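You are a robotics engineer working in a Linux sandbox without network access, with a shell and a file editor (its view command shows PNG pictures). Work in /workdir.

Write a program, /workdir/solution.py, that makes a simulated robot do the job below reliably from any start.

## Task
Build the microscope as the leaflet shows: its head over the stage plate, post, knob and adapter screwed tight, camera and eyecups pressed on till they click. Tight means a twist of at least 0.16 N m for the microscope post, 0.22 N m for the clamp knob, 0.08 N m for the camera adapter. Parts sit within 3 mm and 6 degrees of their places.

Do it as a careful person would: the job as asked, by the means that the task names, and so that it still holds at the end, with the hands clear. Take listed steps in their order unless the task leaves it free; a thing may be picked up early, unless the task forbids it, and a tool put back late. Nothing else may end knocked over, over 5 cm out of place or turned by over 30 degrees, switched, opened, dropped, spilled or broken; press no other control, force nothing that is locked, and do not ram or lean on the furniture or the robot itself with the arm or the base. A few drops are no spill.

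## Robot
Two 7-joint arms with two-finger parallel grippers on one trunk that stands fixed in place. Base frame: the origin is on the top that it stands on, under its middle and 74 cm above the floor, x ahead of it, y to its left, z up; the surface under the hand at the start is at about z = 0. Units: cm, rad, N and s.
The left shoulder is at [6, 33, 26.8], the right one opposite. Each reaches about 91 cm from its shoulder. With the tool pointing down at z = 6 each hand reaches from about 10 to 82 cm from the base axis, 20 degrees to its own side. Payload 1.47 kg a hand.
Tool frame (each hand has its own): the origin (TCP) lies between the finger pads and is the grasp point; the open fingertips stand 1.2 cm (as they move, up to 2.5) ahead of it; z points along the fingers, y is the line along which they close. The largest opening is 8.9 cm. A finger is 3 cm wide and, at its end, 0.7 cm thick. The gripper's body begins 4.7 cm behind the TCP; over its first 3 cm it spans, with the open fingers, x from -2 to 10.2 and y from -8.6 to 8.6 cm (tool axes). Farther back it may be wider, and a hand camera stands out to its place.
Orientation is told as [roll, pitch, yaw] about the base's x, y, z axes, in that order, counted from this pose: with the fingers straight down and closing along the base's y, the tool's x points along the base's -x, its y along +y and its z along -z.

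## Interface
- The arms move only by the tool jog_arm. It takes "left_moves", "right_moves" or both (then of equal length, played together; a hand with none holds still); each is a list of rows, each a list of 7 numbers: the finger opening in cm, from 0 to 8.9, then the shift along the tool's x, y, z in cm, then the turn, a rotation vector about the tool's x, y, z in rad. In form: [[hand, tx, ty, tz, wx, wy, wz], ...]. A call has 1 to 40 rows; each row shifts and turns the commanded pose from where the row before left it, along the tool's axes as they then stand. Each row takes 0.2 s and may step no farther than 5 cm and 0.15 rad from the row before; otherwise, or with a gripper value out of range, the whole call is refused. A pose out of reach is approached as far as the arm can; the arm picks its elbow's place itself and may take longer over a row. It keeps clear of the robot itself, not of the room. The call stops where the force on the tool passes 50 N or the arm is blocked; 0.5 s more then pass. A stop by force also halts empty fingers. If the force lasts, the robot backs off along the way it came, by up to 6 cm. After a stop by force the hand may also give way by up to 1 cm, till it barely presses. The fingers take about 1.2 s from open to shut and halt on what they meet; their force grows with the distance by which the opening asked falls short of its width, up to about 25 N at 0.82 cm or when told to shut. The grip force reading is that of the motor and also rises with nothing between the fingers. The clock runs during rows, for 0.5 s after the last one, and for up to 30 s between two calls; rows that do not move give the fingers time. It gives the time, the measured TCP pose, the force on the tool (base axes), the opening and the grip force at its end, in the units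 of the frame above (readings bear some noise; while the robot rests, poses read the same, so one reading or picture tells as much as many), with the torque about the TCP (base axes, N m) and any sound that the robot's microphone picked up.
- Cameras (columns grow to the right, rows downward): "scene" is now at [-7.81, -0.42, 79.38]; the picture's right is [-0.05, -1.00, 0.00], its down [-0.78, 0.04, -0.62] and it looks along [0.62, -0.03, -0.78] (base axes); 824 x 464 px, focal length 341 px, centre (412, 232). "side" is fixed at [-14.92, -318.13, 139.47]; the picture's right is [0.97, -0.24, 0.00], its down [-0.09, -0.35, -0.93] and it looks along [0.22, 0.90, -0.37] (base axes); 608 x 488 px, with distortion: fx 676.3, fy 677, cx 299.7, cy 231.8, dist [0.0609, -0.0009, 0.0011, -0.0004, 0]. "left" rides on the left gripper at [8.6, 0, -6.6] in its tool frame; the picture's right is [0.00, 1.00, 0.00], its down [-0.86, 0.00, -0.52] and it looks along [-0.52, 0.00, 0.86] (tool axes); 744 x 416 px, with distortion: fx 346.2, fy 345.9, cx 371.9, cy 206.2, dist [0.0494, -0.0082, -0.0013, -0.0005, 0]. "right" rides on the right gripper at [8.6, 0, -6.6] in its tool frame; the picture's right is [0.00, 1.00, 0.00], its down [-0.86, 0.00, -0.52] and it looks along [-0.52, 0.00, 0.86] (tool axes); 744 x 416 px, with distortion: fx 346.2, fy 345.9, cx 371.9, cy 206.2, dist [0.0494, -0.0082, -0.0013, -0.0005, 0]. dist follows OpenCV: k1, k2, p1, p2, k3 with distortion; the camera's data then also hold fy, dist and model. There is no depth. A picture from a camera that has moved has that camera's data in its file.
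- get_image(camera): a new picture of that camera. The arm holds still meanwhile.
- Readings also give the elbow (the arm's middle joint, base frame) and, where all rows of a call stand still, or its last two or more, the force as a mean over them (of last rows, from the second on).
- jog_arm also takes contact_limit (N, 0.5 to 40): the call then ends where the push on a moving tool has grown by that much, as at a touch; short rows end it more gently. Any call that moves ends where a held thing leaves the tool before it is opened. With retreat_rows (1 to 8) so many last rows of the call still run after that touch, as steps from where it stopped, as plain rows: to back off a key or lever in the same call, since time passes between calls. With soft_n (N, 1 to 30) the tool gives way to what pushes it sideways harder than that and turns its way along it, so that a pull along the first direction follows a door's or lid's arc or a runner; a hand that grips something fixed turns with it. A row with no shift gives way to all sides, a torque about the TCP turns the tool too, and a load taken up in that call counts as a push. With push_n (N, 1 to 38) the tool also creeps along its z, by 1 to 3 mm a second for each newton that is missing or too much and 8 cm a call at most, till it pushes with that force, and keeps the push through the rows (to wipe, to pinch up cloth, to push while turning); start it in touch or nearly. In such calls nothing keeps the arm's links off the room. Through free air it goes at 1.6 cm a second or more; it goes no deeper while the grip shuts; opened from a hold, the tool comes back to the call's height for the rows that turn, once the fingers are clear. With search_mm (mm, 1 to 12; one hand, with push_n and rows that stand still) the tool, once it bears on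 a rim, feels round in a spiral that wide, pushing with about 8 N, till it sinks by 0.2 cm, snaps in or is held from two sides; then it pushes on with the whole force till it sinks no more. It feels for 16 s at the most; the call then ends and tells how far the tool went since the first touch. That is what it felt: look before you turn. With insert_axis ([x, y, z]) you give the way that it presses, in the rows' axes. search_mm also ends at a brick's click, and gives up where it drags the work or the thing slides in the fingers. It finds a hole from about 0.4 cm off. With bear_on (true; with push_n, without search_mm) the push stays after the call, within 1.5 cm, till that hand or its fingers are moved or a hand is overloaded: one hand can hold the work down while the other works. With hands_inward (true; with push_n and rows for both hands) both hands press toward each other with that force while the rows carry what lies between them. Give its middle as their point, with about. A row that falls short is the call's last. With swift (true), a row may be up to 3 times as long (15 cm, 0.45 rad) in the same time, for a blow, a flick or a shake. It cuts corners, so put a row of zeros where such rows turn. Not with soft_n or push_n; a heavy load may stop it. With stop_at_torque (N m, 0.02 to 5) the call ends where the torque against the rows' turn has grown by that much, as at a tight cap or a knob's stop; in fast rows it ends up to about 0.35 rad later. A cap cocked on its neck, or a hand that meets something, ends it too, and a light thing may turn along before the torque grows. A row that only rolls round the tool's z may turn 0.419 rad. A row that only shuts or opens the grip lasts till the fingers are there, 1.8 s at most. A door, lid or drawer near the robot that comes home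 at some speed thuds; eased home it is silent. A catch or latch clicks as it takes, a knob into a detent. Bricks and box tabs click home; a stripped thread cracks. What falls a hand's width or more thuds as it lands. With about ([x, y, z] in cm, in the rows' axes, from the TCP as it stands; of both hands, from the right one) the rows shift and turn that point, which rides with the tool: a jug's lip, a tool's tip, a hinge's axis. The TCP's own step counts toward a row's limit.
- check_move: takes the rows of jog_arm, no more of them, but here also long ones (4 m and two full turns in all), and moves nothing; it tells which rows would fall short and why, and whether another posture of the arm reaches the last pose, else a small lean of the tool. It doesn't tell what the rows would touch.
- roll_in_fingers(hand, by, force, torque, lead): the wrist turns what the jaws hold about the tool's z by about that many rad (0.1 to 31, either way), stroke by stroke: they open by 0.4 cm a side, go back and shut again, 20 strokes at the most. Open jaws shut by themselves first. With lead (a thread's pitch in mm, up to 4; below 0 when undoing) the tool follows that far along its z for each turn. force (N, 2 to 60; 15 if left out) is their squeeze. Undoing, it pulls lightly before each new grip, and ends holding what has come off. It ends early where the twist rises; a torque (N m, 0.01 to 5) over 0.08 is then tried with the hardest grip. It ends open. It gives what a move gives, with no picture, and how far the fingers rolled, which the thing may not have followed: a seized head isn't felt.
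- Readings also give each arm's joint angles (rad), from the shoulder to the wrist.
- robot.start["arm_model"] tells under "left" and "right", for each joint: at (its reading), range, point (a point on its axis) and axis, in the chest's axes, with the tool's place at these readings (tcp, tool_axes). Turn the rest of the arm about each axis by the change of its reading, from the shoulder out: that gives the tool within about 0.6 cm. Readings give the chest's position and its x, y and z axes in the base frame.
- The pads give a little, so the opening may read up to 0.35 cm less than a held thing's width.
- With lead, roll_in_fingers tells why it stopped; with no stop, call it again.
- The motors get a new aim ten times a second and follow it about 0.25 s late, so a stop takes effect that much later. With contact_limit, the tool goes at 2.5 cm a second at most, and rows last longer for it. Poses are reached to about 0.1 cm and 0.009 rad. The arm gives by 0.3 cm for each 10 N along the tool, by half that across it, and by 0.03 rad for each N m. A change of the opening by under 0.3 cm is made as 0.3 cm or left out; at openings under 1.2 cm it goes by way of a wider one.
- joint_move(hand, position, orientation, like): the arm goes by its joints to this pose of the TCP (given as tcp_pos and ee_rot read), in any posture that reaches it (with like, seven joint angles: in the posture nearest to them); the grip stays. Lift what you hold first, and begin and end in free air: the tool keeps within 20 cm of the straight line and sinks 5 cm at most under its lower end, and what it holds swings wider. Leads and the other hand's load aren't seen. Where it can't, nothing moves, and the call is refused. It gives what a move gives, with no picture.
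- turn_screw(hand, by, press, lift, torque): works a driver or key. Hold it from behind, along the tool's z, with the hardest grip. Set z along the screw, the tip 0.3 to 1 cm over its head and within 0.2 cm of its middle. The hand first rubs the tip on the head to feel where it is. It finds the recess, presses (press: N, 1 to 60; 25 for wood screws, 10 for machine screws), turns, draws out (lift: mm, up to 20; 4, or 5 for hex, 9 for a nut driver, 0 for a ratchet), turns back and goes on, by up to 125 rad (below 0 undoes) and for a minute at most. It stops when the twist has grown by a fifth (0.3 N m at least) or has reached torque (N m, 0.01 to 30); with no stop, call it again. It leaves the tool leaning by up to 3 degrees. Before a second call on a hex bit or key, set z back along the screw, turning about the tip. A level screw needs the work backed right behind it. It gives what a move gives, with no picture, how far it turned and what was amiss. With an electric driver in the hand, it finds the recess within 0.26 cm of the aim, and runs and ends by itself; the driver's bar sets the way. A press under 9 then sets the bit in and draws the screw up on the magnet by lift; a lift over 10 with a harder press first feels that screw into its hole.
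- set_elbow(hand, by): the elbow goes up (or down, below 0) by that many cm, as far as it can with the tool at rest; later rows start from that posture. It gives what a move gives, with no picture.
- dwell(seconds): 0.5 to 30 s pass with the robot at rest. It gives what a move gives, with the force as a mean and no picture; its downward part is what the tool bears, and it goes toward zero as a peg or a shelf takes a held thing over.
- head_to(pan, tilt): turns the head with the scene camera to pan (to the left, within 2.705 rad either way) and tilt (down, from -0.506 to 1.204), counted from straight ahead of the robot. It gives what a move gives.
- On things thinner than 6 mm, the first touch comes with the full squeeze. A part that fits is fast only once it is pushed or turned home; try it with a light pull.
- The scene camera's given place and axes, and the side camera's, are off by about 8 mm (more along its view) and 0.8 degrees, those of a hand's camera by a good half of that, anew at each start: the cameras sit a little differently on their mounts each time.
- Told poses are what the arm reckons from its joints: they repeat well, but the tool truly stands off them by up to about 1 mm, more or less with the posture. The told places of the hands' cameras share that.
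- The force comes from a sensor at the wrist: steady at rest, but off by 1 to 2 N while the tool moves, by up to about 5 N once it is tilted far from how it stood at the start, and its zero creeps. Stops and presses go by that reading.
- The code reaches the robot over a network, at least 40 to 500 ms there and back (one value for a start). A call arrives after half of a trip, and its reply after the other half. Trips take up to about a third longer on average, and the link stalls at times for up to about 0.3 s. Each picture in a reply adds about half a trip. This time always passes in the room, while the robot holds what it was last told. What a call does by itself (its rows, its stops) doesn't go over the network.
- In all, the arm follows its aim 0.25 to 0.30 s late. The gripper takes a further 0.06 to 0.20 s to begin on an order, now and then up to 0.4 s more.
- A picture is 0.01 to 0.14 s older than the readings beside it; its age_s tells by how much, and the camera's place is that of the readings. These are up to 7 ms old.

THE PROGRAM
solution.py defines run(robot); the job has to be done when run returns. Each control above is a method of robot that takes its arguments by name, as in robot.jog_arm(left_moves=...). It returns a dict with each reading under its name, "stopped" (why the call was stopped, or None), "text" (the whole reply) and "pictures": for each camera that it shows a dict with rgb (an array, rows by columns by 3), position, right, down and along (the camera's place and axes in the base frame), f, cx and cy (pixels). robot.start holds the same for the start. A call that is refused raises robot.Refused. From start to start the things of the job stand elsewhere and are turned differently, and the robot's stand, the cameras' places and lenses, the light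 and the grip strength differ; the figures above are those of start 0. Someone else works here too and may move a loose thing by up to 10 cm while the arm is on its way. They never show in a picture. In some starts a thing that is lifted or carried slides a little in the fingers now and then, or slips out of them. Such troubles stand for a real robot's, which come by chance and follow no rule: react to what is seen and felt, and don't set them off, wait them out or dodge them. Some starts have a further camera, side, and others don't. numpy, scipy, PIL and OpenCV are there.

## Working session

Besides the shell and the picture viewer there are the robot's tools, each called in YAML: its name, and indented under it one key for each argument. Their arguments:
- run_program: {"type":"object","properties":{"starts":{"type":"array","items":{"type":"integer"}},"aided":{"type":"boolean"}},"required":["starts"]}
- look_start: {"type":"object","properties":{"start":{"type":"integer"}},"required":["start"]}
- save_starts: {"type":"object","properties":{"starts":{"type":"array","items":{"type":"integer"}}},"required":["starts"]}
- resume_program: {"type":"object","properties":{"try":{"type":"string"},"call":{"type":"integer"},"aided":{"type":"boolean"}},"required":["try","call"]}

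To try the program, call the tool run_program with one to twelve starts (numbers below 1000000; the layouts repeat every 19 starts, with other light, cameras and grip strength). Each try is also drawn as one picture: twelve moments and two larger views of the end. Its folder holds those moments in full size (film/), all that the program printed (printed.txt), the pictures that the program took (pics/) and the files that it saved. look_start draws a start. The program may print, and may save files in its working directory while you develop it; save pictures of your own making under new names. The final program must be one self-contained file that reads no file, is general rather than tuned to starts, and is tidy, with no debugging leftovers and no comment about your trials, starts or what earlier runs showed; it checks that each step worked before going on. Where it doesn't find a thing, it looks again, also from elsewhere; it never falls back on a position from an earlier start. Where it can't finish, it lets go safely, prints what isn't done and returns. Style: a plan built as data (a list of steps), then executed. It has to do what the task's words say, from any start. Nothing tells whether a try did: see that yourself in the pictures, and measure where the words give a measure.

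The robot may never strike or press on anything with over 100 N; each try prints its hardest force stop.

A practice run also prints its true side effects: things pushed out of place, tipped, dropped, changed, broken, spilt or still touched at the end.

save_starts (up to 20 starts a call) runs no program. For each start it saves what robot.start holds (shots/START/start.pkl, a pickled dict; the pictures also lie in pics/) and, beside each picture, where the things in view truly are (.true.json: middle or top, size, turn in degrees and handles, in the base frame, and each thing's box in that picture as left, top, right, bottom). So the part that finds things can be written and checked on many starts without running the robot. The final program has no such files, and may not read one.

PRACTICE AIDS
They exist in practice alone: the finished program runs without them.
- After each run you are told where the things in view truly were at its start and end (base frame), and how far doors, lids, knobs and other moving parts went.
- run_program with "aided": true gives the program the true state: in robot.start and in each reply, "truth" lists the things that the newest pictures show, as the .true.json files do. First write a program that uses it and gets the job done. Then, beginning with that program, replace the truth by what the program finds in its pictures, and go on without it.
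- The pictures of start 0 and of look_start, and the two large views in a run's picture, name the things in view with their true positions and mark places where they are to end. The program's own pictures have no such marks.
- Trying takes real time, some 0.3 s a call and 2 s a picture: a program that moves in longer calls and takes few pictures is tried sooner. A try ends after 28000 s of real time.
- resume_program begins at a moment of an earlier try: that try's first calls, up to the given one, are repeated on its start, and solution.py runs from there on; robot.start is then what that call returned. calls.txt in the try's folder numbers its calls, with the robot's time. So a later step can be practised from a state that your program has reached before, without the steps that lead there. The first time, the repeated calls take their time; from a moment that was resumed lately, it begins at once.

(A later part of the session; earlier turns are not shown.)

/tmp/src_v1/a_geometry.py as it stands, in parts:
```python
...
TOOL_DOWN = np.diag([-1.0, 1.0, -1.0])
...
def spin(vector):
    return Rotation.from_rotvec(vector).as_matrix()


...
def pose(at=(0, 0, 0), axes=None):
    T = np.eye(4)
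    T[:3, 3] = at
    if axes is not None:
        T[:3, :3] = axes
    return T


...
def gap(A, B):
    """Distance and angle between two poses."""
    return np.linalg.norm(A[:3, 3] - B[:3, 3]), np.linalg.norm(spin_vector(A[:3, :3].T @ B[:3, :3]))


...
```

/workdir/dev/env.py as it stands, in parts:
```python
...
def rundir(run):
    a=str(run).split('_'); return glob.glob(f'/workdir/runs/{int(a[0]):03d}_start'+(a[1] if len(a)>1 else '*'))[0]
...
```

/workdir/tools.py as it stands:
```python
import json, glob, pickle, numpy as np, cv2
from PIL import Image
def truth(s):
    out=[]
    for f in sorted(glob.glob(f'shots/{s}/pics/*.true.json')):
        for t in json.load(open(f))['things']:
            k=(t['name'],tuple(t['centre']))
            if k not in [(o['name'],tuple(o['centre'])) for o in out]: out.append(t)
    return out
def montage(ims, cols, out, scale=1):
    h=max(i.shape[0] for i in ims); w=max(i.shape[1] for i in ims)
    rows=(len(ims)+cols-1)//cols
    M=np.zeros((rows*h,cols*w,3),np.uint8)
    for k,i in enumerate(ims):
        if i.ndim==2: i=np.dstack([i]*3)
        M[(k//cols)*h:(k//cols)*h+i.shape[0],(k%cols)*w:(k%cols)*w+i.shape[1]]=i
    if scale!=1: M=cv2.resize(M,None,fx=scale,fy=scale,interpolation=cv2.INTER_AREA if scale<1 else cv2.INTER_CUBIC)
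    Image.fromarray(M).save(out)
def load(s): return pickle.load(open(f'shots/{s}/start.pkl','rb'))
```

View /workdir/pics/m1.png

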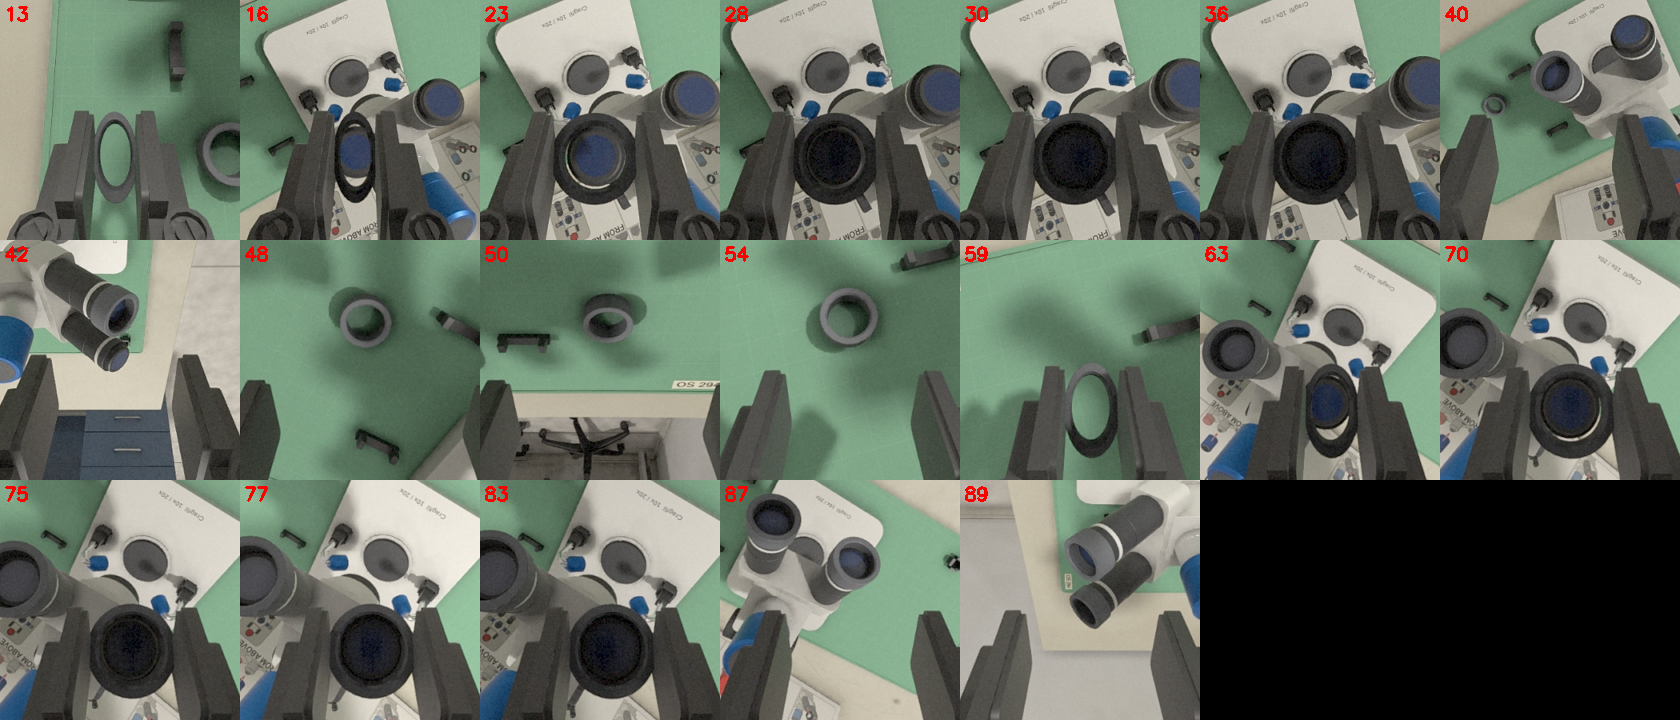

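```bash
cd /workdir; grep -v "refit\|there\|found" runs/010_start23/notes.txt | cut -c1-170 | tail -62; grep "microscope\|seated\|load" runs/015_start23/notes.txt | cut -c1-150
```

```text
[118] lifted None 1.21 [ 0.3 -0.3  0.1]
[121] == right lamp hover t 233.40
[122] load lamp [ 0.05  0.1  -0.06] [-0. -0. -0.] 0.30
[122] microscope [-0.17  0.05  0.04] -0.01 0.55
[123] above [ 0.09 -0.03  1.95] [ 0.7 -0.3 -0.1]
[124] insert stopped in row 12 (right hand) [-0.03 -0.02  0.01] [ 0.7 -0.1  0.8]
[124] == right lamp touch t 237.90
[125] search None ['stopped', 'text', 't', 'chest position', 'chest axes', 'head pan, tilt', 'pictures', 'arm_model'] 86] / right_elbow: [17.49, -24.9, 53.1] / right join
[132] microscope [ 0.03 -0.08 -0.04] -0.00 0.51
[132] seated right lamp [0.03 0.02 0.07] [-0.01  0.02  0.01] 0.50
[132] == post t 265.10
[132] leg post right 14 3.69 [ 35.04 -33.99   0.  ] False
[139] descent None [ 0.01 -0.02 -0.05] [ 0.6 -0.2  0.4]
[140] width 2.48 2.49 [-0.4 -0.7  2. ] 26.4
[141] lifted None 2.48 [ 0.5 -0.3 -1.9]
[145] load post [ 0.01  0.01 -0.02] [-0.    0.    0.01] 0.53
[147] put down stopped in row 9 (right hand): the force on the tool changed by as much as was asked; the commanded pose now lies on the row's line, as far along as the to
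[149] leg post right 0 0.01 [43.57  2.07  2.33] True
[155] descent None [0.04 0.02 0.01] [ 0.7 -0.3  0.1]
[156] width 2.48 2.49 [ 0.5 -0.4  0.3] 26.6
[157] lifted None 2.48 [ 0.6 -0.5 -2.1]
[160] == post hover t 318.90
[161] load post [-0.04  0.03 -0.01] [0.   0.01 0.  ] 0.44
[161] microscope [ 0.01 -0.09  0.01] -0.00 0.45
[162] above [0.04 0.08 1.75] [ 0.6 -0.3 -2. ]
[163] insert stopped in row 9 (right hand): [ 0.07 -0.1   0.43] [-0.3 -0.6 -0.6]
[163] == post touch t 322.70
[164] roll None 1, -0.2] / right_mean force: [0.37, -0.14, -0.17] / right_wrist_torque: [0.03, 0.04, 0.0] / right_grip_width: 3.81 / right_gripper_force: 0.1 / right_join
[165] roll the twist at the wrist rose to the torque asked for 0.03, -0.01, -0.01] / right_grip_width: 3.81 / right_gripper_force: 0.1 / right_joint angles: [0.442, 0.202
[171] microscope [-0.08  0.03 -0.09] 0.00 0.54
[171] seated post [-0.04 -0.05 -0.01] [-0.01  0.    0.  ] 0.53
[171] == sleeve t 419.00
[171] leg sleeve right 2 1.13 [43.46  1.95  2.23] True
[178] descent None [ 0.03  0.05 -0.03] [ 0.3 -0.1  0. ]
[179] width 3.35 3.34 [0.4 0.  0.1] 27.8
[180] lifted None 3.35 [ 0.3 -0.2 -0.8]
[182] == sleeve hover t 434.80
[183] load sleeve [ 0.03  0.03 -0.19] [-0.    0.01  0.  ] 0.81
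[183] microscope [ 0.02 -0.17  0.  ] 0.00 0.47
[184] above [-0.04 -0.   18.5 ] [ 0.3 -0.1 -0.6]
[185] insert stopped in row 29 (right hand) [-0.02  0.08  7.86] [ 1.9 -1.9 -1.2]
[185] == sleeve touch t 442.60
[186] search None ['stopped', 'text', 't', 'chest position', 'chest axes', 'head pan, tilt', 'pictures', 'arm_model', 'fingers rolled', 'strokes'] ight_elbow: [21.2, -25.
[192] microscope [-0.02  0.16  0.05] -0.00 0.51
[192] seated sleeve [0.05 0.02 0.08] [ 0. -0.  0.] 0.72
[192] == focus arm t 474.60
[192] leg focus arm left 4 1.16 [43.49  2.03 13.29] True
[202] descent None [-0.06 -0.04  0.02] [ 0.5 -0.4 -0.2]
[203] width 6.79 6.95 [ 0.9 -0.5 -0.7] 26.9
[204] lifted None 6.79 [ 0.4  0.  -5.1]
[206] == focus arm hover t 498.70
[207] load focus arm [-0.12  0.09  0.14] [-0.    0.    0.01] 0.37
[207] microscope [0.2  0.1  0.01] 0.01 0.58
[208] above [-0.09 -0.05  7.49] [ 0.1 -0.5 -4.5]
[209] insert stopped in row 20 (left hand): [-0.1   0.02  0.47] [-0.1 -0.2 -4.5]
[209] == focus arm touch t 504.70
[210] search stopped in row 3 (left hand): it sank and bears again, or is held from two sides; the commanded pose is now the measured one ['stopped', 'text', 't', 'chest 
[216] microscope [-0.3  -0.29  0.04] -0.03 0.50
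[216] seated focus arm [-0.04 -0.    0.07] [0.01 0.01 0.04] 0.48
[216] == clamp knob t 523.10
[216] leg knob left 0 2.19 [43.42  2.05 19.33] True
[218] Traceback (most recent call last): /   File "solution.py", line 1636, in run /     try: _run(r) /          ~~~~^^^ /   File "solution.py", line 1593, in run /     j
[15] load knob [-0.01  0.01 -0.02] [-0.    0.01 -0.  ] sight 0.14 0.56
[58] load knob [0.05 0.01 0.06] [-0.   -0.03 -0.  ] sight 0.07 0.61
[82] load knob [0.01 0.01 0.01] [ 0.   -0.03 -0.  ] sight 0.17 0.56
[82] microscope [-0.25 -0.02 -0.  ] 0.00 0.37
[95] microscope [ 0.01  0.03 -0.05] 0.00 0.40
[95] seated clamp knob [ 0.02 -0.1  -0.04] [ 0.  0. -0.] 0.71
[110] load head [0.02 0.06 0.02] [ 0. -0. -0.] sight 0.08 0.36
[110] microscope [-0.06  0.08  0.  ] 0.02 0.47
[119] microscope [-0.03  0.06 -0.03] -0.01 0.51
[119] seated head [ 0.01 -0.08  0.08] [ 0. -0. -0.] 0.59
[137] load adapter [0.02 0.   0.03] [-0. -0. -0.] sight 0.07 0.60
[137] microscope [ 0.2  -0.02  0.09] 0.01 0.50
[147] microscope [ 0.01  0.04 -0.05] -0.00 0.61
[147] seated camera adapter [ 0.02 -0.04  0.02] [-0.01 -0.01 -0.  ] 0.75
[162] load camera [-0.01  0.01 -0.01] [-0.    0.01  0.  ] sight 0.07 0.44
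[162] microscope [-0.01 -0.03  0.04] 0.00 0.47
[175] microscope [ 0.01 -0.03 -0.06] -0.00 0.50
[175] seated camera [0.03 0.02 0.11] [ 0.01 -0.    0.  ] 0.55
[190] load eyepiece [-0.01 -0.03 -0.02] [ 0.    0.01 -0.  ] sight -0.00 0.48
[190] microscope [0.04 0.05 0.08] 0.00 0.41
[201] microscope [-0.09  0.05 -0.04] 0.01 0.51
[201] seated left eyepiece [0.01 0.   0.03] [0. 0. 0.] 0.62
[216] load eyepiece [-0.02 -0.02 -0.03] [ 0.  0. -0.] sight -0.02 0.42
[216] microscope [ 0.03  0.02 -0.04] 0.00 0.40
[225] microscope [-0.04 -0.    0.03] 0.00 0.54
[225] seated right eyepiece [-0.01  0.09  0.02] [ 0.01  0.01 -0.  ] 0.59
```

```bash
cd /workdir && python3 - <<'E'
import pickle
for run in ('010','015'):
    log=pickle.load(open(f'runs/{run}_start23/log.pkl','rb'))
    for i,(n,k,r) in enumerate(log):
        if n=='roll_in_fingers':
            s=k['hand']; print(run,i,k,r['t']-log[i-1][2]['t'],r[s+'_tcp_pos'],r[s+'_wrist_torque'],r[s+'_grip_width'],{a:b for a,b in r.items() if not a.startswith(('left','right','chest','head pan','text','pictures'))})
            last=r
print([l for l in last['text'].split('\n') if not l.startswith(('left_','right_'))])
E
cat runs/015_start23/notes.txt | grep -n "roll\|search\|press\|insert" | cut -c1-200 | head -30
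```

```text
010 164 {'hand': 'right', 'by': 31, 'force': 25, 'torque': 0.22399999999999998, 'lead': 1.5} 67.69999999999999 [43.7, 2.01, 18.39] [0.03, 0.04, 0.0] 3.81 {'stopped': None, 't': 390.4, 'fingers rolled': 18.5, 'strokes': 7}
010 165 {'hand': 'right', 'by': 31, 'force': 25, 'torque': 0.22399999999999998, 'lead': 1.5} 21.400000000000034 [43.71, 1.99, 18.51] [0.03, -0.01, -0.01] 3.81 {'stopped': 'the twist at the wrist rose to the torque asked for', 't': 411.8, 'fingers rolled': 0.017, 'strokes': 2}
015 87 {'hand': 'right', 'by': 31, 'force': 25, 'torque': 0.308, 'lead': 1.5} 67.90000000000009 [43.37, 2.02, 22.43] [0.06, -0.04, 0.0] 5.21 {'stopped': None, 't': 734.2, 'fingers rolled': 17.628, 'strokes': 7}
015 88 {'hand': 'right', 'by': 31, 'force': 25, 'torque': 0.308, 'lead': 1.5} 66.5 [43.3, 1.97, 22.14] [0.11, -0.09, -0.01] 5.21 {'stopped': None, 't': 800.7, 'fingers rolled': 15.708, 'strokes': 6}
015 89 {'hand': 'right', 'by': 31, 'force': 25, 'torque': 0.308, 'lead': 1.5} 37.799999999999955 [43.35, 2.0, 22.1] [0.13, -0.05, -0.01] 5.24 {'stopped': 'the twist at the wrist rose to the torque asked for', 't': 838.5, 'fingers rolled': 4.939, 'strokes': 4}
015 141 {'hand': 'left', 'by': 31, 'force': 25, 'torque': 0.11199999999999999, 'lead': 1.5} 53.39999999999998 [51.64, 2.13, 22.94] [0.06, 0.07, -0.01] 4.99 {'stopped': 'the twist at the wrist rose to the torque asked for', 't': 970.1, 'fingers rolled': 11.676, 'strokes': 6}
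['t: 970.1', 'chest position: [-0.0, -0.0, 26.79]', 'chest axes: [[1.0, 0.0, 0.0], [0.0, 1.0, 0.0], [0.0, 0.0, 1.0]]', 'head pan, tilt: [0.054, 0.899]', 'fingers rolled: 11.676', 'strokes: 6', 'stopped: the twist at the wrist rose to the torque asked for']
48:[84] insert 6 (right hand): the force on the tool changed by as much as was asked; the commanded  [-0.06  0.02  0.74] [ 0.3 -0.5  0.6] [ 0.08 -0.02  0.01] 3.56 []
49:[85] press  [-0.07  0.01  0.74] [-0.8 -1.5  4.4] [ 0.03  0.02 -0.02] 3.56 []
51:[86] search 3 (right hand): it sank and bears again, or is held from two sides; the commanded pos [-0.06  0.02  0.73] [ 1.3  1.4 -0.5] [ 0.02 -0.03  0.01] 3.56 []
52:[87] roll  [-0.21 -0.14  0.29] [ 0.  -0.2 -0.4] [ 0.06 -0.04  0.  ] 5.21 ['fingers rolled: 17.628']
53:[88] roll  [-0.12 -0.1   0.  ] [-0.2 -0.5 -0.4] [ 0.11 -0.09 -0.01] 5.21 ['fingers rolled: 15.708']
54:[89] roll e wrist rose to the torque asked for [-0.01  0.02 -0.04] [ 0.  -0.6 -0.4] [ 0.13 -0.05 -0.01] 5.24 ['fingers rolled: 4.939']
71:[112] insert  [ 0.08 -0.04  0.14] [-0.1  0.  -5.5] [0.09 0.   0.01] 5.80 []
72:[113] press  [ 0.09 -0.02  0.12] [-1.4 -0.9 -1.9] [ 0.04 -0.07 -0.03] 5.80 []
90:[139] insert 6 (left hand): the force on the tool changed by as much as was asked; the commanded p [-0.   -0.02  0.24] [0.3 0.3 0.3] [0.05 0.08 0.01] 3.35 []
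91:[140] press  [-0.03 -0.03  0.23] [-0.9  0.9  4.4] [0.13 0.15 0.  ] 3.35 []
93:[141] roll e wrist rose to the torque asked for [-0.04  0.04  0.05] [-0.6  0.1  0.7] [ 0.06  0.07 -0.01] 4.99 ['fingers rolled: 11.676']
110:[164] insert 7 (left hand): the force on the tool changed by as much as was asked; the commanded p [-0.04 -0.04  0.34] [ 0.8 -0.9  0. ] [0.06 0.1  0.  ] 4.00 []
111:[165] press  [-0.09 -0.05  0.31] [ 0.5 -0.4  2.4] [ 0.06  0.07 -0.01] 4.00 []
113:[166] press 8  [-0.15 -0.06  0.29] [-0.6  0.8  7.9] [ 0.07  0.05 -0.01] 4.00 []
114:[167] press 14  [-0.16 -0.04  0.27] [-2.2  1.  13.2] [ 0.08  0.11 -0.01] 4.00 []
115:[168] press 20  [-0.15 -0.04  0.16] [-5.2  3.2 18.4] [ 0.05  0.14 -0.02] 4.00 []
116:[169] press 28  [-0.18 -0.05  0.15] [-8.6  5.4 28.1] [ 0.15  0.22 -0.03] 4.00 []
133:[192] insert  [ 0.08  0.08 -0.02] [ 1.3 -0.2 -1.6] [-0.07  0.08 -0.14] 3.07 []
134:[193] press  [ 0.07  0.07 -0.08] [ 3.3 -0.5  1.2] [-0.04  0.09 -0.12] 3.07 []
152:[218] insert  [ 0.   -0.03 -0.01] [ 0.8 -0.2 -1.1] [-0.06  0.06 -0.12] 3.07 []
153:[219] press  [ 0.01 -0.01 -0.02] [ 4.9 -1.2  1.7] [-0.09  0.06 -0.09] 3.07 []
```

```bash
cd /workdir && cat > dev/t11.py <<'E'
from env import *
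def told(r,s): return pose(r[s+'_tcp_pos'],Rotation.from_euler('xyz',r[s+'_ee_rot']).as_matrix()@TOOL_DOWN)
E=[]
for run in sys.argv[1:]:
    log=pickle.load(open(rundir(run)+'/log.pkl','rb')); cmd={}; prev={}
    for i,(n,k,r) in enumerate(log):
        if isinstance(r,str): continue
        if n=='joint_move':
            s=k['hand']; cmd[s]=pose(k['position'],Rotation.from_euler('xyz',k['orientation']).as_matrix()@TOOL_DOWN); prev[s]=(told(r,s)-cmd[s])[:3,3]
            if run==sys.argv[-1]: print(i,'J',prev[s])
        elif n=='jog_arm':
            s='left' if 'left_moves' in k else 'right'
            if s not in cmd: continue
            if r['stopped'] or 'push_n' in k or 'soft_n' in k or 'out of reach' in r['text']: cmd.pop(s); continue
            c0=cmd[s]
            for row in k[s+'_moves']: cmd[s]=cmd[s]@pose(row[1:4],spin(row[4:]))
            e=(told(r,s)-cmd[s])[:3,3]
            if run==sys.argv[-1]: print(i,'   ',e,'moved',(cmd[s]-c0)[:3,3])
            if gap(c0,cmd[s])[0]>0.2: E.append(np.r_[prev[s],e])
            prev[s]=e
        elif n=='roll_in_fingers': cmd.pop(k['hand'],None)
E=np.array(E); print(len(E),'std',E.std(0),'mean',E.mean(0),'corr',[np.corrcoef(E[:,i],E[:,3+i])[0,1] for i in range(3)],'diff',(E[:,3:]-E[:,:3]).std(0))
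E
python3 dev/t11.py 10 15 18
```

```text
1 J [-0.01  0.   -0.01]
2 J [-0.03  0.01  0.02]
4 J [-0.03  0.01  0.06]
6     [-0.01  0.04  0.05] moved [0. 0. 0.]
7 J [-0.01  0.04 -0.02]
9     [ 0.03 -0.02  0.02] moved [-0.08 -2.51 -2.62]
10     [ 0.02 -0.01 -0.07] moved [-0.07 -2.44 -2.48]
11     [0.03 0.04 0.06] moved [0. 0. 0.]
12     [-0.03  0.03  0.03] moved [ 0.01 -0.01  5.  ]
14 J [-0.01 -0.08 -0.01]
15 J [-0.07 -0.01 -0.02]
17     [-0.02 -0.05 -0.07] moved [-0.46 -0.08 -0.52]
18     [-0.01 -0.05 -0.06] moved [0. 0. 0.]
19     [-0.04 -0.06 -0.01] moved [-0.77  0.01 -0.65]
20     [-0.04 -0.06 -0.01] moved [0. 0. 0.]
21     [-0.02 -0.06 -0.04] moved [-0.54 -0.02 -0.62]
22     [-0.01 -0.06 -0.05] moved [0. 0. 0.]
24     [-0.07 -0.02  0.02] moved [-0.52 -0.01 -0.47]
25     [-0.06 -0.01 -0.  ] moved [0. 0. 0.]
26     [ 0.02 -0.07 -0.02] moved [-0.31 -0.07 -0.4 ]
27     [-0.05 -0.03 -0.04] moved [0. 0. 0.]
39 J [ 0.   -0.01 -0.03]
41 J [-0.02 -0.02 -0.11]
43 J [-0.07  0.1   0.06]
44 J [-0.07 -0.04 -0.04]
45 J [ 0.05  0.13 -0.03]
46 J [ 0.11 -0.06  0.11]
47 J [ 0.01 -0.12 -0.01]
49 J [0.06 0.   0.05]
51     [-0.04 -0.01  0.04] moved [0. 0. 0.]
52 J [0.02 0.03 0.04]
53 J [0.01 0.04 0.01]
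55     [ 0.   -0.02  0.01] moved [ 2.49 -0.72 -2.28]
56     [ 0.04  0.05 -0.02] moved [ 2.44 -0.6  -2.43]
57     [0.01 0.08 0.14] moved [0. 0. 0.]
58     [-0.05 -0.    0.04] moved [-0.02 -0.    5.  ]
60 J [ 0.05 -0.06  0.03]
61 J [0.02 0.04 0.05]
62 J [-0.04  0.    0.04]
64     [ 0.01 -0.02  0.06] moved [-0.44  0.24 -0.42]
65     [ 0.02 -0.02  0.04] moved [0. 0. 0.]
66     [0.02 0.   0.02] moved [-0.77 -0.02 -0.7 ]
67     [ 0.04 -0.02  0.02] moved [0. 0. 0.]
68     [-0.01 -0.03 -0.01] moved [-0.59 -0.03 -0.54]
69     [-0.02 -0.03 -0.02] moved [0. 0. 0.]
71     [-0.02 -0.03  0.03] moved [-0.44 -0.07 -0.49]
72     [-0.01 -0.03 -0.  ] moved [0. 0. 0.]
73     [-0.03 -0.    0.02] moved [-0.36 -0.02 -0.36]
74     [-0.02 -0.01  0.01] moved [0. 0. 0.]
86 J [-0.04  0.07  0.04]
88 J [0.02 0.02 0.03]
111 std [0.04 0.03 0.04 0.04 0.04 0.04] mean [-0.   -0.    0.01 -0.01  0.01  0.  ] corr [np.float64(0.2312531616046946), np.float64(0.18838548054557078), np.float64(0.11576483262506183)] diff [0.04 0.05 0.05]
```

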